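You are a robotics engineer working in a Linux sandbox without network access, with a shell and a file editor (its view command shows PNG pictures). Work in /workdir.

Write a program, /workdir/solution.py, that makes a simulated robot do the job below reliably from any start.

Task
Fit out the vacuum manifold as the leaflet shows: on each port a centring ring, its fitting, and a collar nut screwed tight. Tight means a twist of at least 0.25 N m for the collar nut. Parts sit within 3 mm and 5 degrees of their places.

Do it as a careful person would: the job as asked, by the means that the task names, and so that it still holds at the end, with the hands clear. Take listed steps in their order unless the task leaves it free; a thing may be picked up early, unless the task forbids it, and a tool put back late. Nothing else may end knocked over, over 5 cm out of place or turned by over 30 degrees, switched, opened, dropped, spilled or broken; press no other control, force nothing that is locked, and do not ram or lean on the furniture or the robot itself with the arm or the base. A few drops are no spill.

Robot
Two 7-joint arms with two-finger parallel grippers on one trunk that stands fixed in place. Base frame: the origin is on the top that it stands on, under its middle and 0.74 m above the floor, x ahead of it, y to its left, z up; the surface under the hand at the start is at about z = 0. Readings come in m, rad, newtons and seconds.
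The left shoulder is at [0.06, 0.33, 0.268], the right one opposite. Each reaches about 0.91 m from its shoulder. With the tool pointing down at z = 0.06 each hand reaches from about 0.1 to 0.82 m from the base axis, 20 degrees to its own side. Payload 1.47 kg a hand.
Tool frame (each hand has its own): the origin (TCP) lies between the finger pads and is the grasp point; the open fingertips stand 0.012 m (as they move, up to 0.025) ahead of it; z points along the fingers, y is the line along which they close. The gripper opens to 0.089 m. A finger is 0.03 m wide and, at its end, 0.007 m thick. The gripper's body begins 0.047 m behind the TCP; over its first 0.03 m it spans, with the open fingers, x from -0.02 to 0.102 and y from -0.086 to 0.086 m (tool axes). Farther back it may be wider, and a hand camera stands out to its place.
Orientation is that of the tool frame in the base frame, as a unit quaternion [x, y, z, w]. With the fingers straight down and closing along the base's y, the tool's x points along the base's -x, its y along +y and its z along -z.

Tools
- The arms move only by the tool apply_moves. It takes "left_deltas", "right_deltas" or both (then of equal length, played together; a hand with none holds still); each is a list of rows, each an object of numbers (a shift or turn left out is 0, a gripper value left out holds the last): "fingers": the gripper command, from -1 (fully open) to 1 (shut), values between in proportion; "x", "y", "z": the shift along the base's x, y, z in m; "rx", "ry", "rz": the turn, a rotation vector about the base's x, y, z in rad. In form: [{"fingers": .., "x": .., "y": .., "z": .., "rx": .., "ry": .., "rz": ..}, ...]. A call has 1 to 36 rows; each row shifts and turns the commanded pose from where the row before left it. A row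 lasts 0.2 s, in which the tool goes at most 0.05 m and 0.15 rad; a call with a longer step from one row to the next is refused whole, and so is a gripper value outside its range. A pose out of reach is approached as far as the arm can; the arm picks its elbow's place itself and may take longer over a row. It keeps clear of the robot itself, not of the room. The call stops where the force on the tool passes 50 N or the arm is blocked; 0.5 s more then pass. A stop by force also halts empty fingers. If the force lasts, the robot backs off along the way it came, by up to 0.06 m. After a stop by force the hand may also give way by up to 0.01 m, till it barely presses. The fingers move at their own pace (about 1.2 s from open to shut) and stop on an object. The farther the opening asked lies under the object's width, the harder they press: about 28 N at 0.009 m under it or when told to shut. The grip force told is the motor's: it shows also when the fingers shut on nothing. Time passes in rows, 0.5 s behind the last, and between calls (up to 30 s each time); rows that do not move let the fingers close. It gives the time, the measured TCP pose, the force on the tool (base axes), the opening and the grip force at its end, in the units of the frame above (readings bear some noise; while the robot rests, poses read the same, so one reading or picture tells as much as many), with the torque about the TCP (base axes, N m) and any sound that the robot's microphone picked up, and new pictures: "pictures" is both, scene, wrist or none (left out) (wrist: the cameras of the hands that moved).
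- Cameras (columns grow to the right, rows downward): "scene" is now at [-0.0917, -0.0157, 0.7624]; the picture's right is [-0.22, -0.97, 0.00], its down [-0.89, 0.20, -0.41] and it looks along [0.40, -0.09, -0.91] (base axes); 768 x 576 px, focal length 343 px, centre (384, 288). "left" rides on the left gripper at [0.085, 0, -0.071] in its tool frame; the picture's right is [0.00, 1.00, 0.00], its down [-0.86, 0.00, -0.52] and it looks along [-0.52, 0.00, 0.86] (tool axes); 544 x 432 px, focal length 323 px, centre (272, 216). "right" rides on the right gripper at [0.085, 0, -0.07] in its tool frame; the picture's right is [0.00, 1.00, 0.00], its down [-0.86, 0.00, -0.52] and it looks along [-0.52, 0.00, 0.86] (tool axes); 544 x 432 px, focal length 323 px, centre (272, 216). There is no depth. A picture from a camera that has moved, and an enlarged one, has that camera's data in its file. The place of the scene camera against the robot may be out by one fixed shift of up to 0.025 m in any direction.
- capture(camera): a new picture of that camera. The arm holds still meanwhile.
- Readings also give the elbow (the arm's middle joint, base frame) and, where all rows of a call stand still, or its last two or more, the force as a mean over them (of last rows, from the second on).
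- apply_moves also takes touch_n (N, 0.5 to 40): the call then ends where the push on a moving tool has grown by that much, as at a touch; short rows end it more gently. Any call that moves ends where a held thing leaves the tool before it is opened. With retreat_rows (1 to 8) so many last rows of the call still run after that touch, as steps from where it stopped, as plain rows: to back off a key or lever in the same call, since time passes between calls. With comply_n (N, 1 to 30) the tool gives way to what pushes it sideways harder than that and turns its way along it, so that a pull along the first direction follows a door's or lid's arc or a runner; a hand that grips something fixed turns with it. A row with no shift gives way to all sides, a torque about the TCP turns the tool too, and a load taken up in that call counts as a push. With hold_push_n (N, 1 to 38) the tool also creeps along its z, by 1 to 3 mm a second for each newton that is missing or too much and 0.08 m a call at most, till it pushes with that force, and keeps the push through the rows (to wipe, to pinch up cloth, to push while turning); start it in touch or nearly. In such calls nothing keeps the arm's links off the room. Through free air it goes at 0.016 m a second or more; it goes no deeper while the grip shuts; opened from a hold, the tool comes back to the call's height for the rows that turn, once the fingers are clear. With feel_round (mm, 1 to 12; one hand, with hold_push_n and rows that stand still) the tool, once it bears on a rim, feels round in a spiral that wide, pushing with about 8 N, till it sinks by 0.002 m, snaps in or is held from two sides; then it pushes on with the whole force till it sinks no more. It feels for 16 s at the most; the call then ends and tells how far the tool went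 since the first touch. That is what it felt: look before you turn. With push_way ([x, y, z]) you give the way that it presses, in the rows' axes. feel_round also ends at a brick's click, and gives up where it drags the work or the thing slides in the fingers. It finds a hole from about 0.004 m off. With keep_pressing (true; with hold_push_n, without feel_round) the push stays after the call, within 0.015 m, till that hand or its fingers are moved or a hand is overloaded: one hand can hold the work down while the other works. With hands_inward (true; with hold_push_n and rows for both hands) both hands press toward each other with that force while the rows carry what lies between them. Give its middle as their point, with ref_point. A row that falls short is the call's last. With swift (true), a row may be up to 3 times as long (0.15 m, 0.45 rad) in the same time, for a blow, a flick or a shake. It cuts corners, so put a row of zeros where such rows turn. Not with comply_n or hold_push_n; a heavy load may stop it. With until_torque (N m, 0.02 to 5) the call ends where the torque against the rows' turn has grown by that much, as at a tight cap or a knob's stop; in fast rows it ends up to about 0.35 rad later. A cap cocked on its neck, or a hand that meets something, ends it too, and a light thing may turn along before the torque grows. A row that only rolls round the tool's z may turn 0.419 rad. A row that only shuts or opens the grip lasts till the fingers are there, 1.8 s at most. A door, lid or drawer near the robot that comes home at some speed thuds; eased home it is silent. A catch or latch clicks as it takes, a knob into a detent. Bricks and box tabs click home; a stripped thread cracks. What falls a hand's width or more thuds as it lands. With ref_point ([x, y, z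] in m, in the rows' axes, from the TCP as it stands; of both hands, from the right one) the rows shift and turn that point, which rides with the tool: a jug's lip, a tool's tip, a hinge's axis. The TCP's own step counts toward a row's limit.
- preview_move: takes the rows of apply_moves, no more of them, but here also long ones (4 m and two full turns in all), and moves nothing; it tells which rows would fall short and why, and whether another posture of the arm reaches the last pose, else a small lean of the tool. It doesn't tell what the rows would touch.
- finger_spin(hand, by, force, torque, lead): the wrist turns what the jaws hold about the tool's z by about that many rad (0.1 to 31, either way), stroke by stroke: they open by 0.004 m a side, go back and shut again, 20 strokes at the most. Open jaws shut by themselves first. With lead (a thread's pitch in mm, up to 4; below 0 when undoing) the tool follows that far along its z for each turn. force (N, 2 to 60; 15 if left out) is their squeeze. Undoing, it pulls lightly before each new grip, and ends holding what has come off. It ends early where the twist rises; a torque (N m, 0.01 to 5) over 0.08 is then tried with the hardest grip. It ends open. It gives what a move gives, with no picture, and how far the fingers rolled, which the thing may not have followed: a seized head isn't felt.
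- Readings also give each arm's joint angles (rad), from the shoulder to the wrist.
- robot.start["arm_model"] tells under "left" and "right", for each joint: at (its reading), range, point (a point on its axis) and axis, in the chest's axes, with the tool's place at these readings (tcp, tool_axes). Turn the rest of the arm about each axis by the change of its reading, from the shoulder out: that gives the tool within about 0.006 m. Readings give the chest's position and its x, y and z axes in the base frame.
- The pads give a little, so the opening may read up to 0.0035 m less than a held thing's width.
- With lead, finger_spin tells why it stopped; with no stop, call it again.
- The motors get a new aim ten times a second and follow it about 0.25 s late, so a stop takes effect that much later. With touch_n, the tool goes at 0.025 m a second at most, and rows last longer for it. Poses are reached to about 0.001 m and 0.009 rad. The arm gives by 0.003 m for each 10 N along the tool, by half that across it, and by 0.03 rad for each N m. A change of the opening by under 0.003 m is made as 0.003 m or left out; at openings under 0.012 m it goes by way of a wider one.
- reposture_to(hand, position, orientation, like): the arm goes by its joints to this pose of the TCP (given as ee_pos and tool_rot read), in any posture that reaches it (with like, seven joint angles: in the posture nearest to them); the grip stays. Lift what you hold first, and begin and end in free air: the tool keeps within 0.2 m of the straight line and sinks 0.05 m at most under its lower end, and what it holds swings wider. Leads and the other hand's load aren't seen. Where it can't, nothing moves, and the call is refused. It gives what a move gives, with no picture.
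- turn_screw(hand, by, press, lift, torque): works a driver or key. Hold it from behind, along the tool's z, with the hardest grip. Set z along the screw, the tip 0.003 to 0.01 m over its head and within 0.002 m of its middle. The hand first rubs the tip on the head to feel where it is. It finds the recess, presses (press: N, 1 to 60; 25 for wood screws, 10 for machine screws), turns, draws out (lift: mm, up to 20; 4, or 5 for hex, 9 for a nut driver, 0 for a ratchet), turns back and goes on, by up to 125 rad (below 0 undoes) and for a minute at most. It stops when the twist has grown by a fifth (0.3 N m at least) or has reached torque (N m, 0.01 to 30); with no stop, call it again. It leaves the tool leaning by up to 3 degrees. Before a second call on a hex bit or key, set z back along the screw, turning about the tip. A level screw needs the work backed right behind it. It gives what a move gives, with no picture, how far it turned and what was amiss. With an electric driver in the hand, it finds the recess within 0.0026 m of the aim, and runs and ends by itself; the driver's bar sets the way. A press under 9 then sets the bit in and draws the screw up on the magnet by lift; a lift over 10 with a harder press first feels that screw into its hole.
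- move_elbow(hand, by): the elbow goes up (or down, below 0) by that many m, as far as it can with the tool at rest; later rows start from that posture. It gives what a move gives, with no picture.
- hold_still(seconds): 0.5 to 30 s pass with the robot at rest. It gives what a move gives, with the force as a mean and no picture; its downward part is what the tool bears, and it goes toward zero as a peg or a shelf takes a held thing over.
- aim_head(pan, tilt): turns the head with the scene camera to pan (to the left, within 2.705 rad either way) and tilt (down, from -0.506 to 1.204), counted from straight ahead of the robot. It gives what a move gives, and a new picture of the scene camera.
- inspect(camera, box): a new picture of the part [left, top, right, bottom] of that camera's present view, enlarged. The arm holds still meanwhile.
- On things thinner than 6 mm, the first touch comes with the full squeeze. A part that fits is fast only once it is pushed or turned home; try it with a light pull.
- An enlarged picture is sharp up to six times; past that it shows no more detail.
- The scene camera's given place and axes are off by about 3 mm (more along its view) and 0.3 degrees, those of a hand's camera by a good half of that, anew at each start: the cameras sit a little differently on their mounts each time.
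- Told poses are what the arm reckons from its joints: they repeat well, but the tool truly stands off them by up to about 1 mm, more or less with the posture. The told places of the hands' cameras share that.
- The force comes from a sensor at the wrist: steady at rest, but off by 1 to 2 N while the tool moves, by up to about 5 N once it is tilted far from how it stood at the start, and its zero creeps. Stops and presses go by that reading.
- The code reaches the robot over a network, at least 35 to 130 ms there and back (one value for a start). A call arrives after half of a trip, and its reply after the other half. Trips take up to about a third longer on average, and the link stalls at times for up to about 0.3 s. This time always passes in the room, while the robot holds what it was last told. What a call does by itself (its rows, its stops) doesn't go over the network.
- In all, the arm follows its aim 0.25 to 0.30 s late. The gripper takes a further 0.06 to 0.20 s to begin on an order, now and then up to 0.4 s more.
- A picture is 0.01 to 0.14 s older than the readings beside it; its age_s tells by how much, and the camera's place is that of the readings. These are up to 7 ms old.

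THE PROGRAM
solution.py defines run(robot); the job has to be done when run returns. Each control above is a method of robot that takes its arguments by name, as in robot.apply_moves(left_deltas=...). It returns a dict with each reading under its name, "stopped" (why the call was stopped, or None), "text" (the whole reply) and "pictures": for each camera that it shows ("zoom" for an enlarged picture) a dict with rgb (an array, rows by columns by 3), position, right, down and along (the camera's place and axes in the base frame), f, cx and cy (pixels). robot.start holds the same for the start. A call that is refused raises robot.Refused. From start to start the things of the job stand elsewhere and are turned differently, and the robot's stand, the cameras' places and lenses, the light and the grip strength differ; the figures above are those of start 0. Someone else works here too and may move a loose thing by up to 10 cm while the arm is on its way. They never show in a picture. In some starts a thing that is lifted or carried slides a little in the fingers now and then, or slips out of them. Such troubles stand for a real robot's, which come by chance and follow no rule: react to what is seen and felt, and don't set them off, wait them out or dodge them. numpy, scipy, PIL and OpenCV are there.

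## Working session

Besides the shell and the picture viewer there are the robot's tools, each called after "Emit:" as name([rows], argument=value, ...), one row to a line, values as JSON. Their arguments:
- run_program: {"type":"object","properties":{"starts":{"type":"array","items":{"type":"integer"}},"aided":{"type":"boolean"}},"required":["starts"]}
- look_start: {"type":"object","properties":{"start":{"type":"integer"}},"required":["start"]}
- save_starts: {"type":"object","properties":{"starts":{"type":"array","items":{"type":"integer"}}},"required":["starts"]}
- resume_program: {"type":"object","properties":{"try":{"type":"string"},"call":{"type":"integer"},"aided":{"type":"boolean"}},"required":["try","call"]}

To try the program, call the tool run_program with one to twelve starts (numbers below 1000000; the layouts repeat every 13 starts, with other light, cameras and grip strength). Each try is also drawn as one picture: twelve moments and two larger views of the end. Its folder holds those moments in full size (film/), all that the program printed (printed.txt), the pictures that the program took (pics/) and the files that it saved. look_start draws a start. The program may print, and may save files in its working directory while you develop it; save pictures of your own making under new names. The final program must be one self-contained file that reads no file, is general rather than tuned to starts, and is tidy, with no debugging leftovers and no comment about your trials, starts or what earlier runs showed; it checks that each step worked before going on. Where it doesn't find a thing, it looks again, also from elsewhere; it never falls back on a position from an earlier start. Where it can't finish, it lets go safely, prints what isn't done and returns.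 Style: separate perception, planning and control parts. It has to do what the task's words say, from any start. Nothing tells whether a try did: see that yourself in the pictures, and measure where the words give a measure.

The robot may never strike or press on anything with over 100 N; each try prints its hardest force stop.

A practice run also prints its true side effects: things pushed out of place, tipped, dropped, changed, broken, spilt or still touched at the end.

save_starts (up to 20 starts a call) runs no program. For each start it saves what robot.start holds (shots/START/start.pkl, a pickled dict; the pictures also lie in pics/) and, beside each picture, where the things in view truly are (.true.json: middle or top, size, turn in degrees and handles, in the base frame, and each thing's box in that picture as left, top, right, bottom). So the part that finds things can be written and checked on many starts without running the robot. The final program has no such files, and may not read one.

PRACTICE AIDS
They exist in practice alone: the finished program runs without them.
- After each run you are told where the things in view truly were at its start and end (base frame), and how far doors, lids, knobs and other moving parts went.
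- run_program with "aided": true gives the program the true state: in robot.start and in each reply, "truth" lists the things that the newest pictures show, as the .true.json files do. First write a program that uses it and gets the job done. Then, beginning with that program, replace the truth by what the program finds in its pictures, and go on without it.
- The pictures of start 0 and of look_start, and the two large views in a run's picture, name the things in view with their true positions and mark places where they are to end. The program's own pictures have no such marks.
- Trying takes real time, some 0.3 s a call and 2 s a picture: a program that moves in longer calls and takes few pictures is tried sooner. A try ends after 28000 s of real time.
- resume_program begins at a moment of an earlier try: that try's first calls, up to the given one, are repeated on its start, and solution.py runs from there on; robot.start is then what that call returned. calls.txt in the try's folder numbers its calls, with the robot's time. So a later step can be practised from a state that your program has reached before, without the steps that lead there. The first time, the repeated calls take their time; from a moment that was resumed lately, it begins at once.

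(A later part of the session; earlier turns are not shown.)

```bash
cd /workdir; sed -n 95,340p src/p1_perception.py
```

```text
    def finishes(self):
        """For each finish, how well each pixel agrees with it, from 0 to 1."""
        light, warm, green = self.colours
        brass = ramp(warm, 0.42, 0.62) * ramp(green, 0.01, 0.08)
        blue = ramp(warm, -0.2, -0.42)
        plain = (1 - brass) * (1 - blue) * ramp(abs(green), 0.25, 0.15)
        black = ramp(light - np.clip(warm, 0, 0.3), -0.55, -0.85) * plain
        dark = np.maximum(black, ramp(light, 0.0, -0.2) * ramp(warm, 0.14, 0.24) * plain)
        pale = ramp(light + 2 * np.clip(warm, -0.1, 0.3), 0.3, 0.6) * plain
        bench = ramp(abs(warm), 0.24, 0.12) * ramp(abs(green), 0.14, 0.07)
        return {BENCH: bench, BLACK: black, DARK: dark, BRASS: brass, BLUE: blue, PALE: pale}

    @cached_property
    def slopes(self):
        fine = log_colours(cv2.GaussianBlur(self.rgb, (0, 0), 0.7) + 40)
        coarse = log_colours(cv2.GaussianBlur(self.rgb, (0, 0), 1.1) + 40)
        channels = np.dstack([fine[..., 0], 0.6 * coarse[..., 1]])
        return np.dstack([cv2.Sobel(channels, cv2.CV_32F, *way, scale=1 / 8) for way in ((1, 0), (0, 1))])

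    def contrast(self, pixels, normals):
        """The edge strength at pixels[i, j] across normals[i]."""
        slopes = cv2.remap(self.slopes, pixels.astype(np.float32), None, cv2.INTER_CUBIC)
        return norm(slopes[..., :2] * normals[:, None, :1] + slopes[..., 2:] * normals[:, None, 1:])

    def nearest_edges(self, pixels, normals, reach):
        """How far along each normal the likeliest edge lies; NaN where there is none in reach."""
        offsets = np.arange(-np.ceil(reach) - 1, np.ceil(reach) + 1.1, 0.5)
        profile = self.contrast(pixels[:, None] + offsets[:, None] * normals[:, None], normals)
        before, here, after = profile[:, :-2], profile[:, 1:-1], profile[:, 2:]
        peaks = (here > before) & (here >= after) & (here > 0.018)
        merit = peaks * np.sqrt(here) * np.exp(-(offsets[1:-1] / reach) ** 2)
        best = np.arange(len(pixels)), merit.argmax(1)
        bend = np.minimum(before[best] - 2 * here[best] + after[best], -1e-9)
        found = offsets[1:-1][best[1]] + 0.25 * (before[best] - after[best]) / bend
        return np.where(peaks[best], found, np.nan)

    def bare_bench(self, known):
        """The mask of the pixels that show the bench, its tape, or only the known solids on it."""
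        light, warm, green = self.colours
        mat = (abs(warm - 0.2) < 0.2) & (green > 0.12) & (green < 0.35) & (light > -0.8)
        top = ((self.finishes[BENCH] > 0.5) & (light > -1.0) & (light < 0.45)) | mat
        top = ndimage.median_filter(top.astype(np.uint8), 5) > 0
        labels, _ = ndimage.label(ndimage.binary_opening(top, iterations=2))
        top = (np.bincount(labels.ravel())[labels] > 1500) & (labels > 0)
        tape = ndimage.binary_dilation(self.finishes[BRASS] > 0.3) & ndimage.binary_dilation(top, iterations=12)
        bare = (top | tape | self.camera.cover(known, 5)).astype(np.uint8)
        return (cv2.morphologyEx(bare, cv2.MORPH_CLOSE, np.ones((7, 7), np.uint8)) > 0) & self.open


@dataclass(eq=False)
class Part:
    """A part as seen: `likeness` rates its colours and `support` its edges, each from 0 to 1."""
    shape: Shape
    pose: Pose
    likeness: float = 1.0
    support: float = 1.0

    @property
    def middle(self):
        return self.pose @ self.shape.middle

    @property
    def hull(self):
        return self.pose @ self.shape.hull

    @property
    def block(self):
        return Block(self.pose, self.shape.height, self.shape.radius)

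    @property
    def tilt(self):
        return angle_between(self.pose.axis, Z)

    @property
    def merit(self):
        return self.likeness + self.support


class Template:
    """The finishes that a shape in some pose would show to a camera, as points in space."""

    def __init__(self, camera, shape, pose, on_bench, cells=28):
        middle, back = pose @ shape.middle, pose.inverse()
        across = swing(Z, middle - camera.pose.p)[:, :2]
        steps = np.linspace(-1.25, 1.25, cells) * shape.extent
        rays = middle + grid(steps, steps) @ across.T - camera.pose.p
        reach, face = shape.cast(back @ camera.pose.p, rays @ back.R.T)
        hit = np.isfinite(reach)
        points = camera.pose.p + rays * np.where(hit, reach, 1)[:, None]
        finish = np.where(hit, shape.finish[face], MIRROR)
        if pose.axis[2] < 0.8:  # on a fallen part, bare metal is pale where it mirrors the ceiling
            normals = (unit(level(back @ points)) * shape.normals[face, :1] + Z * shape.normals[face, 1:]) @ pose.R.T
            upward = unit(rays - 2 * normals * np.sum(rays * normals, 1, keepdims=True))[:, 2]
            finish = np.where(hit & (finish >= PALE), np.where(upward > 0.4, PALE, MIRROR), finish)
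        if on_bench:
            gap = ndimage.distance_transform_edt(~hit.reshape(cells, cells)).ravel()
            finish[(gap > 1) & (gap < 3.5)] = BENCH
        self.groups = {f: points[finish == f] for f in range(MIRROR) if np.sum(finish == f) > 2}
        self.anchor = self.groups.get(shape.cue, points[hit]).mean(0)

    def likeness(self, view, shifts):
        """How well the picture agrees with the template at each of these shifts."""
        total = weights = 0
        for finish, points in self.groups.items():
            pixels = view.camera.project(points + shifts[:, None])
            seen = look_up(view.open, pixels)
            agreement = np.where(seen, look_up(view.finishes[finish], pixels), 0.45).mean(1)
            weight = min(len(points), 60) ** 0.5
            total, weights = total + weight * np.log(agreement + 0.05), weights + weight
        return np.exp(total / weights) - 0.05


def traced(view, shape, pose):
    """The shape's lines as the view should show them: points, their pixels and pixel normals."""
    points, tangents = shape.lines(pose.inverse() @ view.camera.pose.p)
    pixels = view.camera.project(pose @ points)
    along = unit(view.camera.project(pose @ (points + 1e-4 * tangents)) - pixels)
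    seen = look_up(view.open, pixels)
    return (pose @ points)[seen], pixels[seen], along[seen, ::-1] * (1, -1), seen.mean()


def fit_edges(view, shape, pose, slack, axes=np.eye(3), search=0.003, squash=FIXED):
    """Move the pose until the shape's lines lie on the picture's edges.

    `slack` tells how far the pose may be off along and about the columns of `axes`, and the
    lines are first sought within `search` along the two loosest of them. `squash` is the share
    by which the shape may give along the second column.
    Gives the pose and the share of the lines that found an edge.
    """
    camera, slack = view.camera, np.array([*slack, squash])
    points, pixels, normals, share = traced(view, shape, pose)
    if share < 0.35:
        return pose, 0.0
    scale = camera.f / camera.depth(pose @ shape.middle)
    steps = np.linspace(-search, search, 2 * int(np.clip(search * scale, 3, 14)) + 1)
    shifts = np.zeros((len(steps) ** 2, 3))
    shifts[:, np.argsort(-slack[:3], kind="stable")[:2]] = grid(steps, steps)
    every = len(points) // 120 + 1
    strength = view.contrast(camera.project(points[::every, None] + shifts @ axes.T), normals[::every])
    merit = np.sqrt(strength).mean(0) * (1 - 0.04 * norm(shifts / slack[:3]) ** 2)
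    change = np.r_[shifts[merit.argmax()], 0, 0, 0, 0]
    pose = pose.shifted(axes @ change[:3])
    for reach in np.maximum(np.array([1.5, 1.2, 0.9, 0.7, 0.5, 0.5]) * 1e-3 * scale, 1.2):
        points, pixels, normals, share = traced(view, shape, pose)
        if share < 0.35:
            return pose, 0.0
        misses = np.nan_to_num(view.nearest_edges(pixels, normals, reach), nan=1e3)
        middle, across = pose @ shape.middle, np.outer(axes[:, 1], axes[:, 1])
        motions = [*axes.T, *(np.cross(axis, points - middle) for axis in axes.T), (points - middle) @ across]
        slopes = np.stack([np.sum((camera.project(points + 1e-5 * motion) - pixels) * normals, 1)
                           for motion in motions], 1) / 1e-5
        weights = 0.3 / (1 + (misses / (0.7 * reach)) ** 2) ** 2
        step = np.linalg.solve((slopes.T * weights) @ slopes + np.diag(slack ** -2),
                               (slopes.T * weights) @ misses - change / slack ** 2)
        change += step
        pose = pose.turned(turn(axes @ step[3:6]) + step[6] * across, middle).shifted(axes @ step[:3])
    return pose, float(np.mean(abs(misses - slopes @ step) < max(0.7, 0.0004 * scale)))


def resting(shape, axis):
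    """The shape with its axis this way and its middle over the origin, touching the bench."""
    pose = Pose(np.zeros(3), swing(Z, axis))
    return pose.shifted(-level(pose @ shape.middle) - Z * (pose @ shape.hull)[:, 2].min())


def leaning(angle, count):
    """So many directions all round that lean by this angle from straight up."""
    return np.sin(angle) * heading(np.arange(count) * 2 * np.pi / count) + np.cos(angle) * Z


@lru_cache
def fallen_poses(shape):
    """The ways in which a part can come to rest on the bench, apart from upright."""
    if shape is RING:
        return [resting(shape, axis) for axis in (*leaning(np.pi / 2, 16)[:8], *leaning(0.5, 6))]
    lying = min(np.arange(np.pi / 2, 1.9, 0.02), key=lambda angle: (resting(shape, leaning(angle, 1)[0]) @ shape.middle)[2])
    return [resting(shape, axis) for axis in (-Z, *leaning(lying, 16), *leaning(0.5, 6))]


def blobs(view, finish, height, limit=18):
    """Pixels at the middles of part-sized patches of a finish; first those with the bench all round."""
    camera, cell = view.camera, 0.003
    span, size = 1.5 * (camera.pose.p[2] - height), (0.016 if finish == BRASS else 0.011) / cell
    steps = np.arange(-span, span, cell)
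    pixels = camera.project(level(camera.pose.p) + grid(steps, steps, [height])).reshape(len(steps), -1, 2)

    def from_above(image, blur):
        return cv2.GaussianBlur(look_up(image * view.open, pixels).astype(np.float32), (0, 0), blur)

    response = from_above(view.finishes[finish], size) - 0.8 * from_above(view.finishes[finish], 2.2 * size)
    bench = from_above(view.finishes[BENCH] * (1 - view.finishes[PALE]), 2.2 * size)
    peaks = (response == ndimage.maximum_filter(response, 7)) & (response > 0.13 - 0.1 * bench)
    return pixels[peaks][np.argsort(-(response * bench)[peaks])[:limit]]


def match_colours(view, shape, pose, blob=None):
    """Slide the pose level, from the blob's pixel if one is given, to where the colours fit best."""
    camera, shift = view.camera, np.zeros(3)
    if blob is not None:
        middle = pose @ shape.middle
        pose = pose.shifted(camera.at_height(blob, middle[2]) - middle)
    template = Template(camera, shape, pose, on_bench=np.min(pose @ shape.hull @ Z) < 0.001)
    if blob is not None:
        shift = camera.at_height(blob, template.anchor[2]) - template.anchor
    for step in (0.003, 0.001):
        shifts = shift + grid(*[step * np.arange(-3, 4)] * 2, [0])
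        likeness = template.likeness(view, shifts) - norm(shifts - shift)
        shift = shifts[likeness.argmax()]
        if likeness.max() < 0.35:
            break
    return Part(shape, pose.shifted(shift), float(likeness.max()), 0.0)


def match_resting(view, part):
    """The part fitted to the edges, with its lowest point kept as high as it is. Upright ones stay so."""
    if part.likeness < 0.45:
        return part
    shape, standing = part.shape, abs(part.pose.axis[2]) > 0.9999
    pose, support = fit_edges(view, shape, part.pose, (0.01, 0.01, 0.001, *[0.005 if standing else 0.2] * 3))
    rest = resting(shape, (part.pose if standing else pose).axis).shifted(Z * part.hull[:, 2].min())
    middle = view.camera.at_height(view.camera.project(pose @ shape.middle), (rest @ shape.middle)[2])
    return Part(shape, rest.shifted(level(middle)), part.likeness, support)


def match_freely(view, part):
    """The part fitted to the edges, with its height and its tilt measured too."""
    if part.likeness < 0.45:
        return part
    pose, support = fit_edges(view, part.shape, part.pose, (0.01, 0.01, 0.005, 0.2, 0.2, 0.2))
    return Part(part.shape, pose, part.likeness, support)


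def best_match(view, shape, poses, blob=None, refine=match_resting):
    """The best part that shows near one of these poses, or at the blob in such an attitude."""
    likeliest = sorted((match_colours(view, shape, pose, blob) for pose in poses), key=lambda part: -part.likeness)
    best = max((refine(view, part) for part in likeliest[:6]), key=lambda part: part.merit)
    if best.support and abs(best.pose.axis[2]) < 0.8:
        turned = [best.pose.turned(turn(Z * yaw), best.middle) for yaw in (*np.arange(-3, 4) * 0.08, np.pi)]
        best = max((refine(view, match_colours(view, shape, pose)) for pose in turned), key=lambda part: part.merit)
    return best


PLAUSIBLE, CERTAIN = 1.0, 1.5  # merits of a part in a whole picture and in an enlarged one


def find_parts(view, shape, poses):
```

```bash
cd /workdir; cat src/p2_planning.py src/p3_control.py
```

```text
# ======================================================================================
# Planning: where a hand should go, and by which way
# ======================================================================================

DOWN = np.diag([-1.0, 1.0, -1.0])
YAWS = np.linspace(0, 2 * np.pi, 36, endpoint=False)
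JAW_PLAY = 0.014  # how much wider than a part the fingers open round it
HOVER = 0.05  # the gap through which the camera sees a port past the held part


class Reach:
    """One arm's workspace. A stance is a tool pose as seen from the shoulder: azimuth, radius,
    height, two leans and the roll, which is zero when the camera points outward."""

    def __init__(self, shoulder):
        self.shoulder, self.outward = shoulder, np.sign(shoulder[1])

    def pose(self, stance):
        azimuth, radius, height, *lean, roll = stance
        return Pose(level(self.shoulder) + radius * heading(azimuth) + Z * height,
                    turn(Z * azimuth) @ turn((*lean, 0)) @ turn(Z * (np.pi + roll)) @ DOWN)

    def stance(self, pose, roll_near=0.0):
        offset = level(pose.p - self.shoulder)
        attitude = turn(-Z * bearing(offset)) @ pose.R
        lean = swing(-Z, attitude[:, 2])
        roll = roll_near + wrap(bearing(lean.T @ attitude[:, 0]) - roll_near)
        return np.array([bearing(offset), norm(offset), pose.p[2], *rotation_vector(lean)[:2], roll])

    def stretch(self, point, axis=-Z):
        """0 with the elbow at ease, 1 with the arm as folded or as straight as it goes."""
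        wrist = point - 0.247 * axis - self.shoulder
        span = np.hypot(wrist @ axis, norm(np.cross(wrist, axis)) - 0.076)
        return np.maximum((0.19 - span) / 0.08, (span - 0.575) / 0.05).clip(0)

    def strain(self, pose):
        """The cost of a pose near the ends of the joints; infinite beyond them."""
        worst = max(self.stretch(pose.p, pose.axis), (abs(self.stance(pose)[5]) - 2.1) / 0.65)
        return 0.5 * worst ** 2 if worst < 1 else np.inf

    def serves(self, part):
        """Whether the arm can work at ease over this part."""
        return self.stretch(part.middle + Z * 0.1) < 0.45

    def resting_place(self, roll):
        return self.pose((self.outward * 0.9, 0.3, 0.36, 0, 0, np.clip(roll, -1.5, 1.5)))


@lru_cache
def gripper_points(opening):
    """Points all over the gripper, in the tool frame."""
    points = []
    for boxes, spacing in ((finger_boxes(opening), 0.016), (BODY_BOXES, 0.027)):
        for low, high in boxes:
            shares = grid(*[np.linspace(0, 1, int(side / spacing) + 2) for side in abs(high - low)])
            points.append(low + shares[(shares % 1 == 0).any(1)] * (high - low))
    return np.concatenate(points)


class Room:
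    """The obstacles at one moment: known solids, and the space that was never seen to be free."""

    def __init__(self, scene, more_blocks=()):
        self.map, self.blocks = scene.map, [*scene.blocks(), *ROBOT_STAND, *more_blocks]
        self.ceiling = ndimage.gaussian_filter(scene.map.ceiling, 1.5)

    def gap(self, points, target=None):
        """How near the points come to a known solid other than the target part and its port."""
        def spared(block):
            return target and block.radius and norm(level(block.middle - target.middle)) < 0.015

        return min(block.distance(points).min() for block in self.blocks if not spared(block))

    def risk(self, points):
        """How deep the points reach into unseen space."""
        return max(0.0, np.max(self.map.at(self.ceiling, points) - points[:, 2]))

    def hazard(self, points, wanted_gap, target=None):
        gap = self.gap(points, target)
        if gap < 0.002 or points[:, 2].min() < 0.001:
            return np.inf
        crowding = max(0.0, -min(block.distance(points).min() for block in SHOULDERS))
        return 3 * max(0.0, 1 - gap / wanted_gap) ** 2 + 15 * (self.risk(points) + crowding)

    def elbow_room(self):
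        """For each cell of the map, how far off the nearest thing is."""
        free = ndimage.distance_transform_edt(self.map.ceiling < 0.01) * self.map.CELL
        cells = self.map.cells
        return np.min([free] + [block.distance(cells + Z * block.pose.p[2]) for block in self.blocks], 0)


@dataclass(eq=False)
class Goal:
    """A pose for an arm's tool, entered in a straight line from a stand-off, to work on a target."""
    arm: "Arm"
    pose: Pose
    standoff: Pose
    opening: float
    cost: float = 0.0
    target: Part = None


def ranked(goals, room, shunned, tries=24, dearest=np.inf):
    """The feasible goals, best first; those like a shunned pose or an earlier goal come later."""
    places, attitudes = np.array([goal.pose.p for goal in goals]), np.array([goal.pose.R for goal in goals])

    def resemblance(pose):
        return np.exp(-(norm(places - pose.p) / 0.05) ** 2 - 8 * np.sum((attitudes - pose.R) ** 2, (1, 2)))

    def difficulty(goal):
        reach, way = goal.arm.reach, np.linspace(0, goal.standoff.p - goal.pose.p, 4)
        strain = max(reach.strain(goal.pose), reach.strain(goal.standoff))
        if np.isinf(strain):
            return strain
        swept = (goal.pose @ gripper_points(goal.opening) + way[:, None]).reshape(-1, 3)
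        return strain + 0.03 * abs(reach.stance(goal.pose)[5] - goal.arm.stance[5]) + room.hazard(swept, 0.013, goal.target)

    costs = np.array([goal.cost for goal in goals], float) + 2 * sum(resemblance(pose) for pose in shunned)
    rated = set()
    while tries and costs.min() < dearest:
        best = costs.argmin()
        if best in rated:
            yield goals[best]
            costs += resemblance(goals[best].pose)
            costs[best], tries = np.inf, tries - 1
        else:
            rated.add(best)
            costs[best] += difficulty(goals[best])


def plan_route(reach, start, pose, room, hand, slanted):
    """Poses that lead up, round the shoulder and down to `pose`, as low as is safe; or None.

    The hand rises and sinks on the spot, or, on a slanted route, while it goes.
    """
    end = reach.stance(pose)
    change = end - start
    steps = np.max(abs(change) * ((start[1] + end[1]) / 0.06, 1 / 0.03, 0, 10, 10, 1 / 0.27))
    shares = np.linspace(0, 1, min(int(steps) + 2, 26))
    timings = [shares, ramp(shares, 0, 0.4), ramp(shares, 0.6, 1)]
    best, least = None, np.inf
    for lift, outward, rolling in itertools.product(np.arange(0, 0.3, 0.04), range(3), range(3)):
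        height = max(start[2], end[2]) + lift
        cost = 4 * lift + 0.1 * (outward > 0) + 0.1 * (rolling > 0)
        if cost >= least or height > 0.45:
            continue
        progress = np.stack([timings[k] for k in (0, outward, 0, outward, outward, rolling)], 1)
        cruise = start + progress * change
        cruise[:, 2] = np.interp(shares, (0, 0.5, 0.6, 1), (start[2], height, height, end[2])) if slanted else height
        rise = np.linspace(start, cruise[0], int((cruise[0, 2] - start[2]) / 0.03) + 1)[1:]
        sink = np.linspace(end, cruise[-1], int((cruise[-1, 2] - end[2]) / 0.03) + 1)[1:]
        for stance in (*cruise[1:-1], *rise, *sink):
            tool = reach.pose(stance)
            cost += room.hazard(tool @ hand, 0.025) + 20 * max(0, reach.stretch(tool.p, tool.axis) - 0.9)
            if cost >= least:
                break
        else:
            best, least = [reach.pose(stance) for stance in cruise] + [pose], cost
    return best


def grasps(part, arm, cost=0.0):
    """All ways for the arm to grip the part across its waist, or, for lack of room, higher up and with less play."""
    shape, axis, top = part.shape, part.pose.axis, part.hull[:, 2].max()
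    standing = abs(axis[2]) > 0.98
    yaws = YAWS if standing else bearing(axis) + np.array([0, np.pi])
    leans = np.arange(-4, 5) * 0.25 if part.tilt < 0.2 else np.arange(-9, 10) * 0.125
    tip = fingertip(shape.width)
    for yaw, lean in itertools.product(yaws, leans):
        attitude = turn(Z * yaw) @ DOWN @ turn(Y * lean)
        low_side = -np.sign(attitude[2, 0]) if lean else 0
        point = part.pose @ shape.waist - attitude @ (0.008 * low_side, 0, tip - shape.overlap)
        lowest = point[2] + attitude[2] @ (FINGER_HALF_WIDTH * low_side, 0, tip)
        clear, skew = max(SENSOR.height, top) + 0.015 - lowest, angle_between(axis, -attitude[:, 2])
        for cramped in (0, 1):
            pose = Pose(point + Z * max(0, 0.0025 - lowest, cramped * standing * min(0.008, top - lowest - 0.011)), attitude)
            for retreat in [Z, pose.axis / pose.axis[2]] if lean else [Z]:
                yield Goal(arm, pose, pose.shifted(clear * retreat), shape.width + JAW_PLAY / (1 + cramped),
                           cost + 4 * skew + cramped, part)


def hemmed_in(scene, arms, shunned):
    """The loose parts that a hand can get at now, but hardly once the ports are built up."""
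    towers = scene.manifold.towers(finished=True)

    def within_reach(part, blocks):
        return any(ranked([goal for arm in arms for goal in grasps(part, arm)], Room(scene, blocks), shunned, dearest=3))

    return [part for part in scene.loose if min(block.distance(part.middle) for block in towers) < 0.1
            and not within_reach(part, towers) and within_reach(part, ())]


def holding(load, yaw, spot, tilt=0.0):
    """The tool pose at which the load stands on this spot, with only this much of its tilt left."""
    righting = rotation_vector(swing(load.pose.axis, -Z))
    attitude = turn(Z * yaw) @ DOWN @ turn(righting - tilt * unit(righting))
    return Pose(spot - level(attitude @ load.middle) - Z * np.min(load.hull @ attitude[2]), attitude)


def placings(arm, load, home, below):
    """All ways for the arm to bring a load home on a port, over the part below."""
    rise = below.hull[:, 2].max() + HOVER - home.pose.p[2]
    poses = [holding(load, yaw, home.pose.p) for yaw in YAWS]
    return [Goal(arm, pose, pose.shifted(Z * rise), load.shape.width + JAW_PLAY, target=home) for pose in poses]


def set_downs(arm, room, taker):
    """Ways for the arm to put its load on a free spot where `taker` can grip it from straight above."""
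    cells, goals = room.map.cells, []
    merit = (np.minimum(room.elbow_room(), 0.09) - 0.1 * norm(cells - level(arm.tool.p))
             - 0.1 * arm.reach.stretch(cells) - 0.1 * taker.reach.stretch(cells)
             - 0.5 * np.max([0.13 - block.distance(cells + Z * 0.1) for block in ROBOT_STAND], 0).clip(0))
    for _ in range(5):
        spot = cells.reshape(-1, 3)[merit.argmax()]
        for yaw, tilt in itertools.product(YAWS, (0, 0.2, np.pi / 2)):
            pose = holding(arm.load, yaw, spot, tilt)
            goals.append(Goal(arm, pose, pose.shifted(Z * 0.06), arm.load.shape.width + JAW_PLAY, 4 * tilt - 10 * merit.max()))
        merit[norm(cells - spot) < 0.07] = -np.inf
    return goals


def vantages(arm, bench_map, chance, cost):
    """The arm's best places to look from, for a thing that has this chance of being on each cell."""
    cells, chance = bench_map.cells[::2, ::2], chance[::2, ::2] / chance[::2, ::2].sum()
    open_pixels, goals = arm.camera.past_fingers(Pose(np.zeros(3)), FULL_OPENING), []
    for stance in grid(np.arange(-4, 5) * 0.4, (0.25, 0.35, 0.45, 0.55), (0.22, 0.33), [0], [0], np.arange(-2, 3) * 1.1):
        pose = arm.reach.pose(stance)
        camera = replace(arm.camera, pose=pose @ arm.camera.pose)
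        gain = chance[bench_map.in_sight(camera, open_pixels, cells)].sum()
        goals.append(Goal(arm, pose, pose, FULL_OPENING, cost - 0.5 * np.log(gain + 1e-6)))
    return sorted(goals, key=lambda goal: goal.cost)[:150]


def overlooks(arm, point, height, roll):
    """Poses over this point, with a roll as near as may be to the one asked."""
    azimuth, radius = arm.reach.stance(Pose(point, DOWN))[:2]
    for change in np.arange(-4, 5) * 0.2:
        pose = arm.reach.pose((azimuth, radius, height, 0, 0, roll + change))
        yield Goal(arm, pose, pose, FULL_OPENING, abs(change))
# ======================================================================================
# Control: one arm with its gripper and its camera
# ======================================================================================

class Mishap(Exception):
    """A step did not work out; it may be tried again."""


class Arm:
    """Drives one arm. `aim` is the pose last commanded, `load` the held part in the tool frame."""

    def __init__(self, robot, side):
        self.robot, self.side, self.eye, self.load = robot, side, Eye(), None
        start = robot.start
        self.reach = Reach(np.add(start["arm_model"][side]["point"][0], start["chest position"]))
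        self.read(start)
        self.aim = self.tool
        camera = self.eye.view(start["pictures"][side], self.tool, self.opening).camera
        self.camera = replace(camera, pose=self.tool.inverse() @ camera.pose)

    def read(self, reply):
        """Take over a reply's readings; gives why the call was stopped, if it was."""
        def reading(name):
            return np.array(reply[f"{self.side}_{name}"], float)

        self.tool = Pose(reading("ee_pos"), Rotation.from_quat(reading("tool_rot")).as_matrix())
        self.stance = self.reach.stance(self.tool, self.reach.outward * reading("joint angles")[6])
        self.opening, self.squeeze = float(reading("opening")), float(reading("gripper_force"))
        self.elbow, self.force = reading("elbow"), reading("ft_force")
        return reply["stopped"] or ""

    @property
    def held(self):
        """The load in the base frame."""
        return Part(self.load.shape, self.tool @ self.load.pose)

    def look(self):
        reply = self.robot.capture(camera=self.side)
        return self.eye.view(reply["pictures"][self.side], self.tool, self.opening)

    def magnify(self, points):
        """An enlarged view that takes in these points."""
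        pixels = self.camera.project(self.tool.inverse() @ points)
        low, high, size = pixels.min(0), pixels.max(0), np.array(self.camera.size[::-1])
        half = size / 2 * np.clip(np.max((1.2 * (high - low) + 24) / size), 1 / 6, 1)
        middle = np.clip((low + high) / 2, half, size - half)
        reply = self.robot.inspect(camera=self.side, box=[round(edge) for edge in (*middle - half, *middle + half)])
        return self.eye.view(reply["pictures"]["zoom"], self.tool, self.opening, enlarged=True)

    def rows(self, poses, pace, turn_pace):
        """The rows that lead from the aim through these poses, each within the two paces."""
        rows = []
        for before, pose in zip([self.aim, *poses], poses):
            shift, spin = pose.p - before.p, rotation_vector(pose.R @ before.R.T)
            count = int(max(norm(shift) / pace, norm(spin) / turn_pace)) + 1
            rows += [dict(zip(("x", "y", "z", "rx", "ry", "rz"), (np.r_[shift, spin] / count).tolist()))] * count
        return rows

    def can_follow(self, poses):
        try:
            reply = self.robot.preview_move(**{f"{self.side}_deltas": self.rows(poses, 1.0, 2.0)})
        except self.robot.Refused:
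            return False
        return "fall short" not in reply["text"]

    def play(self, rows, **options):
        """Run the rows; tells whether a touch that was asked for ended them."""
        for first in range(0, len(rows), 36):
            reply = self.robot.apply_moves(**{f"{self.side}_deltas": rows[first:first + 36]}, **options)
            stopped = self.read(reply)
            if stopped:
                self.aim = self.tool
                if "asked" not in stopped:
                    raise Mishap(stopped)
                return True
        return False

    def move(self, poses, pace=0.048, opening=None, **options):
        """Go through the poses at so many metres a row; tells whether a touch ended the move."""
        fingers = {} if opening is None else self.finger_row(opening)
        if self.play([row | fingers for row in self.rows(poses + poses[-1:], pace, 0.148)], **options):
            return True
        miss, skew = self.tool.p - poses[-1].p, rotation_vector(self.tool.R @ poses[-1].R.T)
        self.aim = Pose(poses[-1].p + miss / 2, turn(skew / 2) @ poses[-1].R)
        if norm(miss) > 0.006 or norm(skew) > 0.06:
            self.aim = self.tool
            raise Mishap(f"the {self.side} arm fell short of its goal")
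        return False

    def settle(self, pose):
        """Go to the pose, and edge closer while the tool stands beside it."""
        for _ in range(4):
            self.move([pose], pace=0.02)
            if norm(level(self.tool.p - pose.p)) < 0.0005:
                break

    def rise_to(self, height, **options):
        return self.move([self.aim.shifted(Z * (height - self.aim.p[2]))], pace=0.02, **options)

    @staticmethod
    def finger_row(opening):
        return {"fingers": float(np.clip(1 - 2 * opening / FULL_OPENING, -1, 1))}

    def grips(self, shape):
        return self.squeeze > 0.6 and abs(self.opening - shape.width) < 0.007

    def still_holds(self):
        self.read(self.robot.hold_still(seconds=0.5))
        return self.grips(self.load.shape)

    def grip(self, part):
        """Shut the fingers on the part; a rubber ring is only nipped, so that it stays round."""
        self.play([self.finger_row(RING.width - 0.005 if part.shape is RING else 0)])
        if not self.grips(part.shape):
            return False
        pose = self.tool.inverse() @ part.pose
        pose = pose.turned(swing(pose.axis, pose.axis * (1, 0, 1)), pose @ part.shape.waist)
        self.load = Part(part.shape, pose.shifted(-Y * (pose @ part.shape.waist)))
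        return True

    def release(self, opening):
        self.load = None
        self.play([self.finger_row(opening)])

    def raise_elbow(self):
        """Bring the elbow back over the line from the shoulder to the hand if it has sunk aside."""
        if abs(np.cross(heading(self.stance[0]), self.elbow - self.reach.shoulder)[2]) > 0.06:
            with suppress(self.robot.Refused):
                self.read(self.robot.move_elbow(hand=self.side, by=0.2))
                self.aim = self.tool

    def spin(self, angle, torque):
        """Screw what lies between the fingers; tells whether the twist rose to this torque."""
        reply = self.robot.finger_spin(hand=self.side, by=angle, force=30, torque=torque,
                                       lead=float(np.sign(angle) * THREAD_PITCH * 1000))
        stopped = self.read(reply)
        self.aim = self.tool
        return "torque asked" in stopped
```

```bash
cd /workdir; cat src/p4_job.py
```

```text
# ======================================================================================
# The job: rings, fittings and nuts, in the leaflet's order
# ======================================================================================

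TIGHT = 0.45  # N m, with a margin over the 0.25 that is asked for
MOST_STEPS = 120


class Stuck(Exception):
    """The job cannot be finished."""


class NoWay(Mishap):
    """No hand can get to a goal."""


class Job:
    """One arm works at a time, while the other rests out of its way."""

    def __init__(self, robot):
        self.robot, self.scene = robot, Scene()
        self.arms = [Arm(robot, side) for side in ("left", "right")]
        self.arm = None
        self.resting = set()
        self.shunned = []  # tool poses that were of no use for the part at hand
        self.barred = None  # likewise, an arm
        self.unchecked = set()  # ports on which something may have changed
        self.tightened = set()

    @property
    def manifold(self):
        return self.scene.manifold

    @property
    def fitters(self):
        """The arms that can work on the manifold, less one that found no way to the port at hand."""
        arms = [arm for arm in self.arms if arm.eye.calibrated]
        return [arm for arm in arms if arm is not self.barred] or arms

    @property
    def fitter(self):
        """The arm that is to work on the manifold next."""
        return self.arm if self.arm in self.fitters else next(iter(self.fitters), None)

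    def undone(self):
        if not self.manifold or not self.manifold.names:
            return ["all rings, fittings and nuts"]
        return [f"the {shape.name} on {self.manifold.names[port]}" for port, shape in self.manifold.missing()]

    def work(self):
        for self.arm in self.arms:
            self.look()
        for _ in range(MOST_STEPS):
            try:
                self.step()
            except (Mishap, self.robot.Refused) as mishap:
                print(f"Trying again: {mishap}.")
                if isinstance(mishap, NoWay):
                    self.barred = self.fitter
                self.back_off()
            if not self.undone():
                return
        raise Stuck("too many steps went wrong")

    def step(self):
        """Do the one thing that comes next, as things now stand."""
        if not self.manifold:
            self.find_manifold()
        elif not self.manifold.names or not self.fitters:
            self.study_manifold()
        elif self.arm.load:
            self.deliver(*self.manifold.missing()[0])
        elif self.unchecked:
            self.check(min(self.unchecked))
        elif strays := [part for part in self.scene.loose if self.manifold.port_under(part) is not None]:
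            self.clear_up(strays[0])
        elif awkward := hemmed_in(self.scene, self.arms, self.shunned):
            self.pick_up(awkward[:1])
        else:
            self.fetch(self.manifold.missing()[0][1])

    # ---- getting about

    def travel(self, arm, pose, opening=None, onward=()):
        """Take the arm to the pose, if there is a clear way there and on through `onward`."""
        room = Room(self.scene)
        hand = gripper_points(max(arm.opening, opening or 0))
        if arm.load:
            hand = np.concatenate([hand, arm.load.hull])
        arm.raise_elbow()
        routes = (plan_route(arm.reach, arm.stance, pose, room, hand, slanted) for slanted in (False, True))
        route = next((route for route in routes if route and arm.can_follow([*route, *onward])), None)
        if not route:
            return False
        self.resting.discard(arm)
        for blind, leg in itertools.groupby(route, lambda tool: room.risk(tool @ hand) > 0.02):
            if arm.move(list(leg), opening=opening, **{"touch_n": 8} if blind else {}):
                self.shunned.append(pose)
                raise Mishap("the hand met something on its way")
        return True

    def rest(self, arm):
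        if arm not in self.resting and self.travel(arm, arm.reach.resting_place(arm.stance[5])):
            self.resting.add(arm)

    def approach(self, goals):
        """Go to the stand-off of the best goal that can be reached; gives that goal."""
        refused = []
        for goal in ranked(list(goals), Room(self.scene), self.shunned):
            for other in self.arms:
                if other is not goal.arm:
                    self.rest(other)
            self.arm = goal.arm
            if self.travel(goal.arm, goal.standoff, None if goal.arm.load else goal.opening, [goal.pose]):
                return goal
            refused.append(goal.pose)
        self.shunned += refused
        raise NoWay("there is no clear way for the hand")

    def back_off(self):
        """After a mishap, lift the hand clear and put down its load, if that is still held."""
        arm = self.arm
        with suppress(Mishap, self.robot.Refused):
            self.check_load()
            if arm.load and self.on_thread(arm.held):
                arm.release(NUT.width + JAW_PLAY)
            lowest = (arm.held.hull if arm.load else arm.tool @ gripper_points(arm.opening))[:, 2].min()
            tops = [block.hull[:, 2].max() for block in self.scene.blocks() if norm(level(block.middle - arm.tool.p)) < 0.06]
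            if (lack := max([SENSOR.height, *tops]) + 0.01 - lowest) > 0:
                arm.rise_to(arm.tool.p[2] + lack, touch_n=10)
            self.look()
            if arm.load:
                self.set_down()
        self.check_load()

    # ---- looking

    def look(self):
        view = self.arm.look().without([self.arm.held.hull] if self.arm.load else [])
        self.scene.observe(view, self.arm.magnify)
        return view

    def look_around(self, point, spread):
        """Look from where most of the unsearched bench round this point shows."""
        bench_map = self.scene.map
        chance = bench_map.unsearched * np.exp(-(norm(bench_map.cells - level(point)) / spread) ** 2)
        goals = [goal for arm in self.arms for goal in vantages(arm, bench_map, chance, 0.2 * (arm is not self.arm))]
        self.shunned.append(self.approach(goals).pose)
        self.look()

    def find_manifold(self):
        ahead = 0.35 * heading(self.robot.start["head pan, tilt"][0])
        for spread in np.linspace(0.12, 0.5, 16):
            self.look_around(next((port.middle for port in self.scene.ports if port.merit > CERTAIN), ahead), spread)
            if self.manifold:
                return
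        raise Stuck("the manifold is nowhere to be seen")

    def study_manifold(self):
        arms = [arm for arm in self.arms if all(arm.reach.serves(self.manifold.home(port, PORT)) for port in PORTS)]
        if not arms:
            raise Stuck("the manifold is out of reach")
        for arm in arms[::-1]:
            self.study_ports(arm)

    def study_ports(self, arm):
        """See the ports from all round, to read their labels and to calibrate the arm's camera."""
        manifold, sightings = self.manifold, []
        for height, roll in ((0.2, 2.1), (0.27, 0.7), (0.17, -0.7), (0.23, -2.1)):
            with suppress(NoWay):
                self.shunned.append(self.approach(overlooks(arm, manifold.pose.p, height, roll)).pose)
                view = self.look()
                manifold.read_labels(view)
                for port in PORTS:
                    seen = manifold.match(view, port, PORT)
                    if seen.merit > PLAUSIBLE and view.shows(seen.hull).all():
                        mark = manifold.pose.inverse() @ manifold.home(port, PORT).middle
                        sightings.append((view.camera.pose, mark, seen.middle))
        if len(sightings) > 2 * len(PORTS):
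            manifold.pose = arm.eye.calibrate(sightings, manifold.pose)

    def find(self, shape):
        """The loose parts of this shape, after a search for as many as should be about."""
        scene, count = self.scene, sum(wanted is shape for _, wanted in self.manifold.missing())
        for look in itertools.count():
            if len(scene.parts(shape)) >= count:
                scene.astray.pop(shape, None)
            if len(scene.parts(shape)) >= (count if look < 8 else 1):
                return scene.parts(shape)
            if look == 12:
                scene.lose(self.manifold.home(1, shape))
            if look == 30:
                raise Stuck(f"no {shape.name} is to be seen")
            if shape in scene.astray:
                self.look_around(scene.astray[shape], 0.1 + 0.02 * look)
            else:
                self.look_around(self.manifold.pose.p, 0.3 + 0.02 * look)

    def confirm(self, part, view):
        """Measure the part anew, as it may have been moved since it was last seen."""
        seen = best_match(view, part.shape, [part.pose])
        if seen.merit < PLAUSIBLE:
            self.lose(part)
            raise Mishap(f"the {part.shape.name} is no longer where it was")
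        part.pose = seen.pose

    def lose(self, part):
        """Have the part looked for, also on the ports if it was up near them."""
        self.scene.lose(part)
        if part.middle[2] > PORT_TOP and norm(level(part.middle - self.manifold.pose.p)) < 0.25:
            self.unchecked |= set(PORTS) - self.tightened

    def check_load(self):
        """Give up the load as lost if it can be neither felt nor seen between the fingers."""
        arm = self.arm
        if arm.load and not arm.still_holds() and find_held(arm.look(), arm.tool, arm.load, arm.opening).support < 0.7:
            self.lose(arm.held)
            arm.load = None

    def check(self, port):
        """See what lies on top on the port, and whether it is home."""
        arm, manifold = self.fitter, self.manifold
        layers = manifold.layers(port)
        homes = [manifold.home(port, shape) for shape in layers[:len(manifold.stacks[port]) + 1]]
        for roll in (None, arm.stance[5], -1.5, 0.0, 1.5):
            if roll is not None:
                self.approach(overlooks(arm, homes[0].middle, 0.21, roll))
            elif norm(level(arm.tool.p - homes[0].middle)) > 0.02 or arm.tool.p[2] < homes[-1].middle[2] + 0.06:
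                continue
            seen = manifold.uppermost(arm.magnify(np.concatenate([home.hull for home in homes])), port)
            if seen.merit > CERTAIN:
                break
        else:
            raise Stuck(f"what lies on {manifold.names[port]} cannot be made out")
        layer = layers.index(seen.shape)
        for gone in manifold.stack(port)[layer + 1:]:
            self.scene.lose(gone)
        self.scene.loose = [part for part in self.scene.loose if manifold.port_under(part) != port]
        seated = norm(seen.middle - homes[layer].middle) < 0.004 and seen.tilt < 0.04
        if seated and (seen.shape is not NUT or port in self.tightened):
            manifold.stacks[port] = layers[:layer + 1]
            self.shunned, self.barred = [], None
        else:
            manifold.stacks[port] = layers[:layer]
            self.scene.loose.append(seen)
        self.unchecked.discard(port)

    # ---- handling

    def fetch(self, shape):
        """Pick up a part of this shape, or else the one that stands in the fingers' way."""
        parts = self.find(shape)
        try:
            self.pick_up(parts)
        except NoWay:
            gaps = {other: min(norm(other.middle - part.middle) for part in parts)
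                    for other in self.scene.loose if other not in parts}
            if min(gaps.values(), default=1) > 0.08:
                raise Stuck(f"no hand can get at the {shape.name}") from None
            self.pick_up([min(gaps, key=gaps.get)])

    def pick_up(self, parts):
        """Pick up the handiest of these like parts, with an arm that can fit it if that can be done."""
        shape, planned = parts[0].shape, {part: part.middle for part in parts}
        goal = self.approach(goal for arm in self.arms for part in parts for goal in grasps(
            part, arm, (arm not in self.fitters) + 0.15 * (arm is not self.arm) + 0.2 * norm(part.middle - arm.tool.p)))
        arm, part = goal.arm, goal.target
        self.confirm(part, self.look())
        grasp, standoff = (pose.shifted(part.middle - planned[part]) for pose in (goal.pose, goal.standoff))
        if Room(self.scene).gap(grasp @ gripper_points(goal.opening), part) < 0.001:
            raise Mishap("something is in the fingers' way")
        arm.move([standoff], pace=0.02)
        try:
            if arm.move([grasp], touch_n=5):
                self.shunned.append(grasp)
                raise Mishap("the hand met something on its way down")
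            self.confirm(part, arm.look())
            if not arm.grip(part):
                self.shunned.append(grasp)
                arm.release(goal.opening)
                raise Mishap(f"the fingers did not get hold of the {shape.name}")
            self.scene.forget(part)
        finally:
            arm.move([standoff], pace=0.02)

    def deliver(self, port, shape):
        """Put the load on the port if it is wanted there and well held, or else down on the bench."""
        load = self.arm.load
        if self.arm is self.fitter and load.shape is shape and angle_between(load.pose.axis, -Z) < 0.15:
            self.put_on(port)
        else:
            self.set_down()

    def set_down(self):
        """Put the load on a free spot of the bench, to be gripped afresh."""
        arm = self.arm
        goal = self.approach(set_downs(arm, Room(self.scene), self.fitter))
        if not arm.move([goal.pose.shifted(Z * 0.006)], touch_n=4):
            arm.move([goal.pose.shifted(-Z * 0.001)], pace=0.0015, touch_n=3)
        self.lose(arm.held)
        arm.release(goal.opening)
        arm.move([goal.standoff], pace=0.02)
        self.look()

    def put_on(self, port):
        """Lower the load onto the port and let go of it there."""
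        arm, shape = self.arm, self.arm.load.shape
        home, below = self.manifold.home(port, shape), self.manifold.stack(port)[-1]
        hover = self.approach(placings(arm, arm.load, home, below)).standoff
        self.unchecked.add(port)
        for _ in range(3):
            if self.lower_onto(self.line_up(port, below)):
                arm.release(shape.width + JAW_PLAY)
                arm.rise_to(hover.p[2])
                return
            if arm.rise_to(hover.p[2], touch_n=8):
                break
        raise Mishap(f"the {shape.name} would not go down on its seat")

    def line_up(self, port, below):
        """Measure the load and the part that it goes on in one picture; gives that part."""
        arm = self.arm
        view = arm.magnify(np.concatenate([arm.held.hull, below.hull]))
        load = find_held(view, arm.tool, arm.load, arm.opening)
        if load.support < 0.5 or not arm.grips(load.shape):
            raise Mishap(f"the {load.shape.name} is not properly between the fingers")
        arm.load = load
        if angle_between(load.pose.axis, -Z) > 0.2:
            raise Mishap(f"the {load.shape.name} has swung round between the fingers")
        view = view.without([arm.held.hull])
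        seen = self.manifold.match(view, port, below.shape)
        if seen.merit < PLAUSIBLE or match_freely(view, seen).tilt > 0.07:
            raise Mishap(f"the {below.shape.name} does not sit as it should")
        return seen

    def lower_onto(self, below):
        """Lower the load by touch until it all but rests on the part below; tells whether it got there."""
        arm, shape = self.arm, self.arm.load.shape
        attitude = swing(arm.held.pose.axis, Z) @ arm.tool.R

        def with_foot_at(height):
            return Pose(level(below.middle) + Z * height - attitude @ arm.load.pose.p, attitude)

        clear = with_foot_at(below.hull[:, 2].max() + 0.004)
        if arm.move([clear], touch_n=3):
            return False
        arm.settle(clear)
        if shape is NUT:
            if not arm.move([with_foot_at(SEAT[NUT] + THREAD_LENGTH + 0.007)], touch_n=3):
                arm.move([with_foot_at(SEAT[NUT] + THREAD_LENGTH)], pace=0.001, touch_n=3)
            return self.on_thread(arm.held)
        arm.move([with_foot_at(SEAT[shape] + 0.001)], pace=0.001, touch_n=3)
        return arm.held.pose.p[2] < SEAT[shape] + 0.0028

    def on_thread(self, part):
        """Whether the part is a nut that is so far down on a port that the thread may hold it."""
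        return part.shape is NUT and self.manifold.port_under(part) is not None and part.pose.p[2] < PORT_TOP + 0.015

    def clear_up(self, part):
        """Deal with a part that lies on a port and is not home: screw it down or take it off again."""
        port = self.manifold.port_under(part)
        offset = part.middle - self.manifold.home(port, part.shape).middle
        if port in self.tightened:
            self.turn_nut(port, part, -1)
        elif part.shape is NUT and norm(level(offset)) < 0.004 and offset[2] < THREAD_LENGTH + 0.005 and part.tilt < 0.06:
            self.turn_nut(port, part, 1)
        else:
            self.pick_up([part])

    def turn_nut(self, port, nut, sense):
        """Screw the nut on this port down until it is tight, or, with sense -1, off its thread."""
        arm = self.fitter
        gripped = Part(NUT, Pose(Z * (fingertip(NUT.width) - NUT.overlap) + NUT.waist, DOWN))
        home = self.manifold.home(port, NUT)
        home.pose = home.pose.shifted(Z * np.clip((nut.middle - home.middle)[2], 0, THREAD_LENGTH))
        goal = self.approach(placings(arm, gripped, home, self.manifold.stack(port)[-1]))
        self.unchecked.add(port)
        try:
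            if arm.move([goal.pose], touch_n=5):
                raise Mishap("the hand met something on its way down")
            arm.settle(goal.pose)
            self.tightened.discard(port)
            if sense < 0:
                arm.spin(-25.0, 2 * TIGHT)
                arm.release(NUT.width + JAW_PLAY)
            elif any(arm.spin(25.0, TIGHT) for _ in range(3)):
                self.tightened.add(port)
        finally:
            arm.rise_to(goal.standoff.p[2])

    def finish(self):
        """Put down what is still held, and take both hands clear."""
        for arm in sorted(self.arms, key=lambda arm: arm is not self.arm):
            with suppress(Mishap, self.robot.Refused):
                if arm.load:
                    self.set_down()
                self.rest(arm)


def run(robot):
    job = Job(robot)
    try:
        job.work()
    except (Stuck, Mishap, robot.Refused) as reason:
        print(f"Stopped: {reason}.")
    finally:
        job.finish()
        print(f"Not done: {', '.join(job.undone())}." if job.undone() else "The manifold is fitted out.")
```

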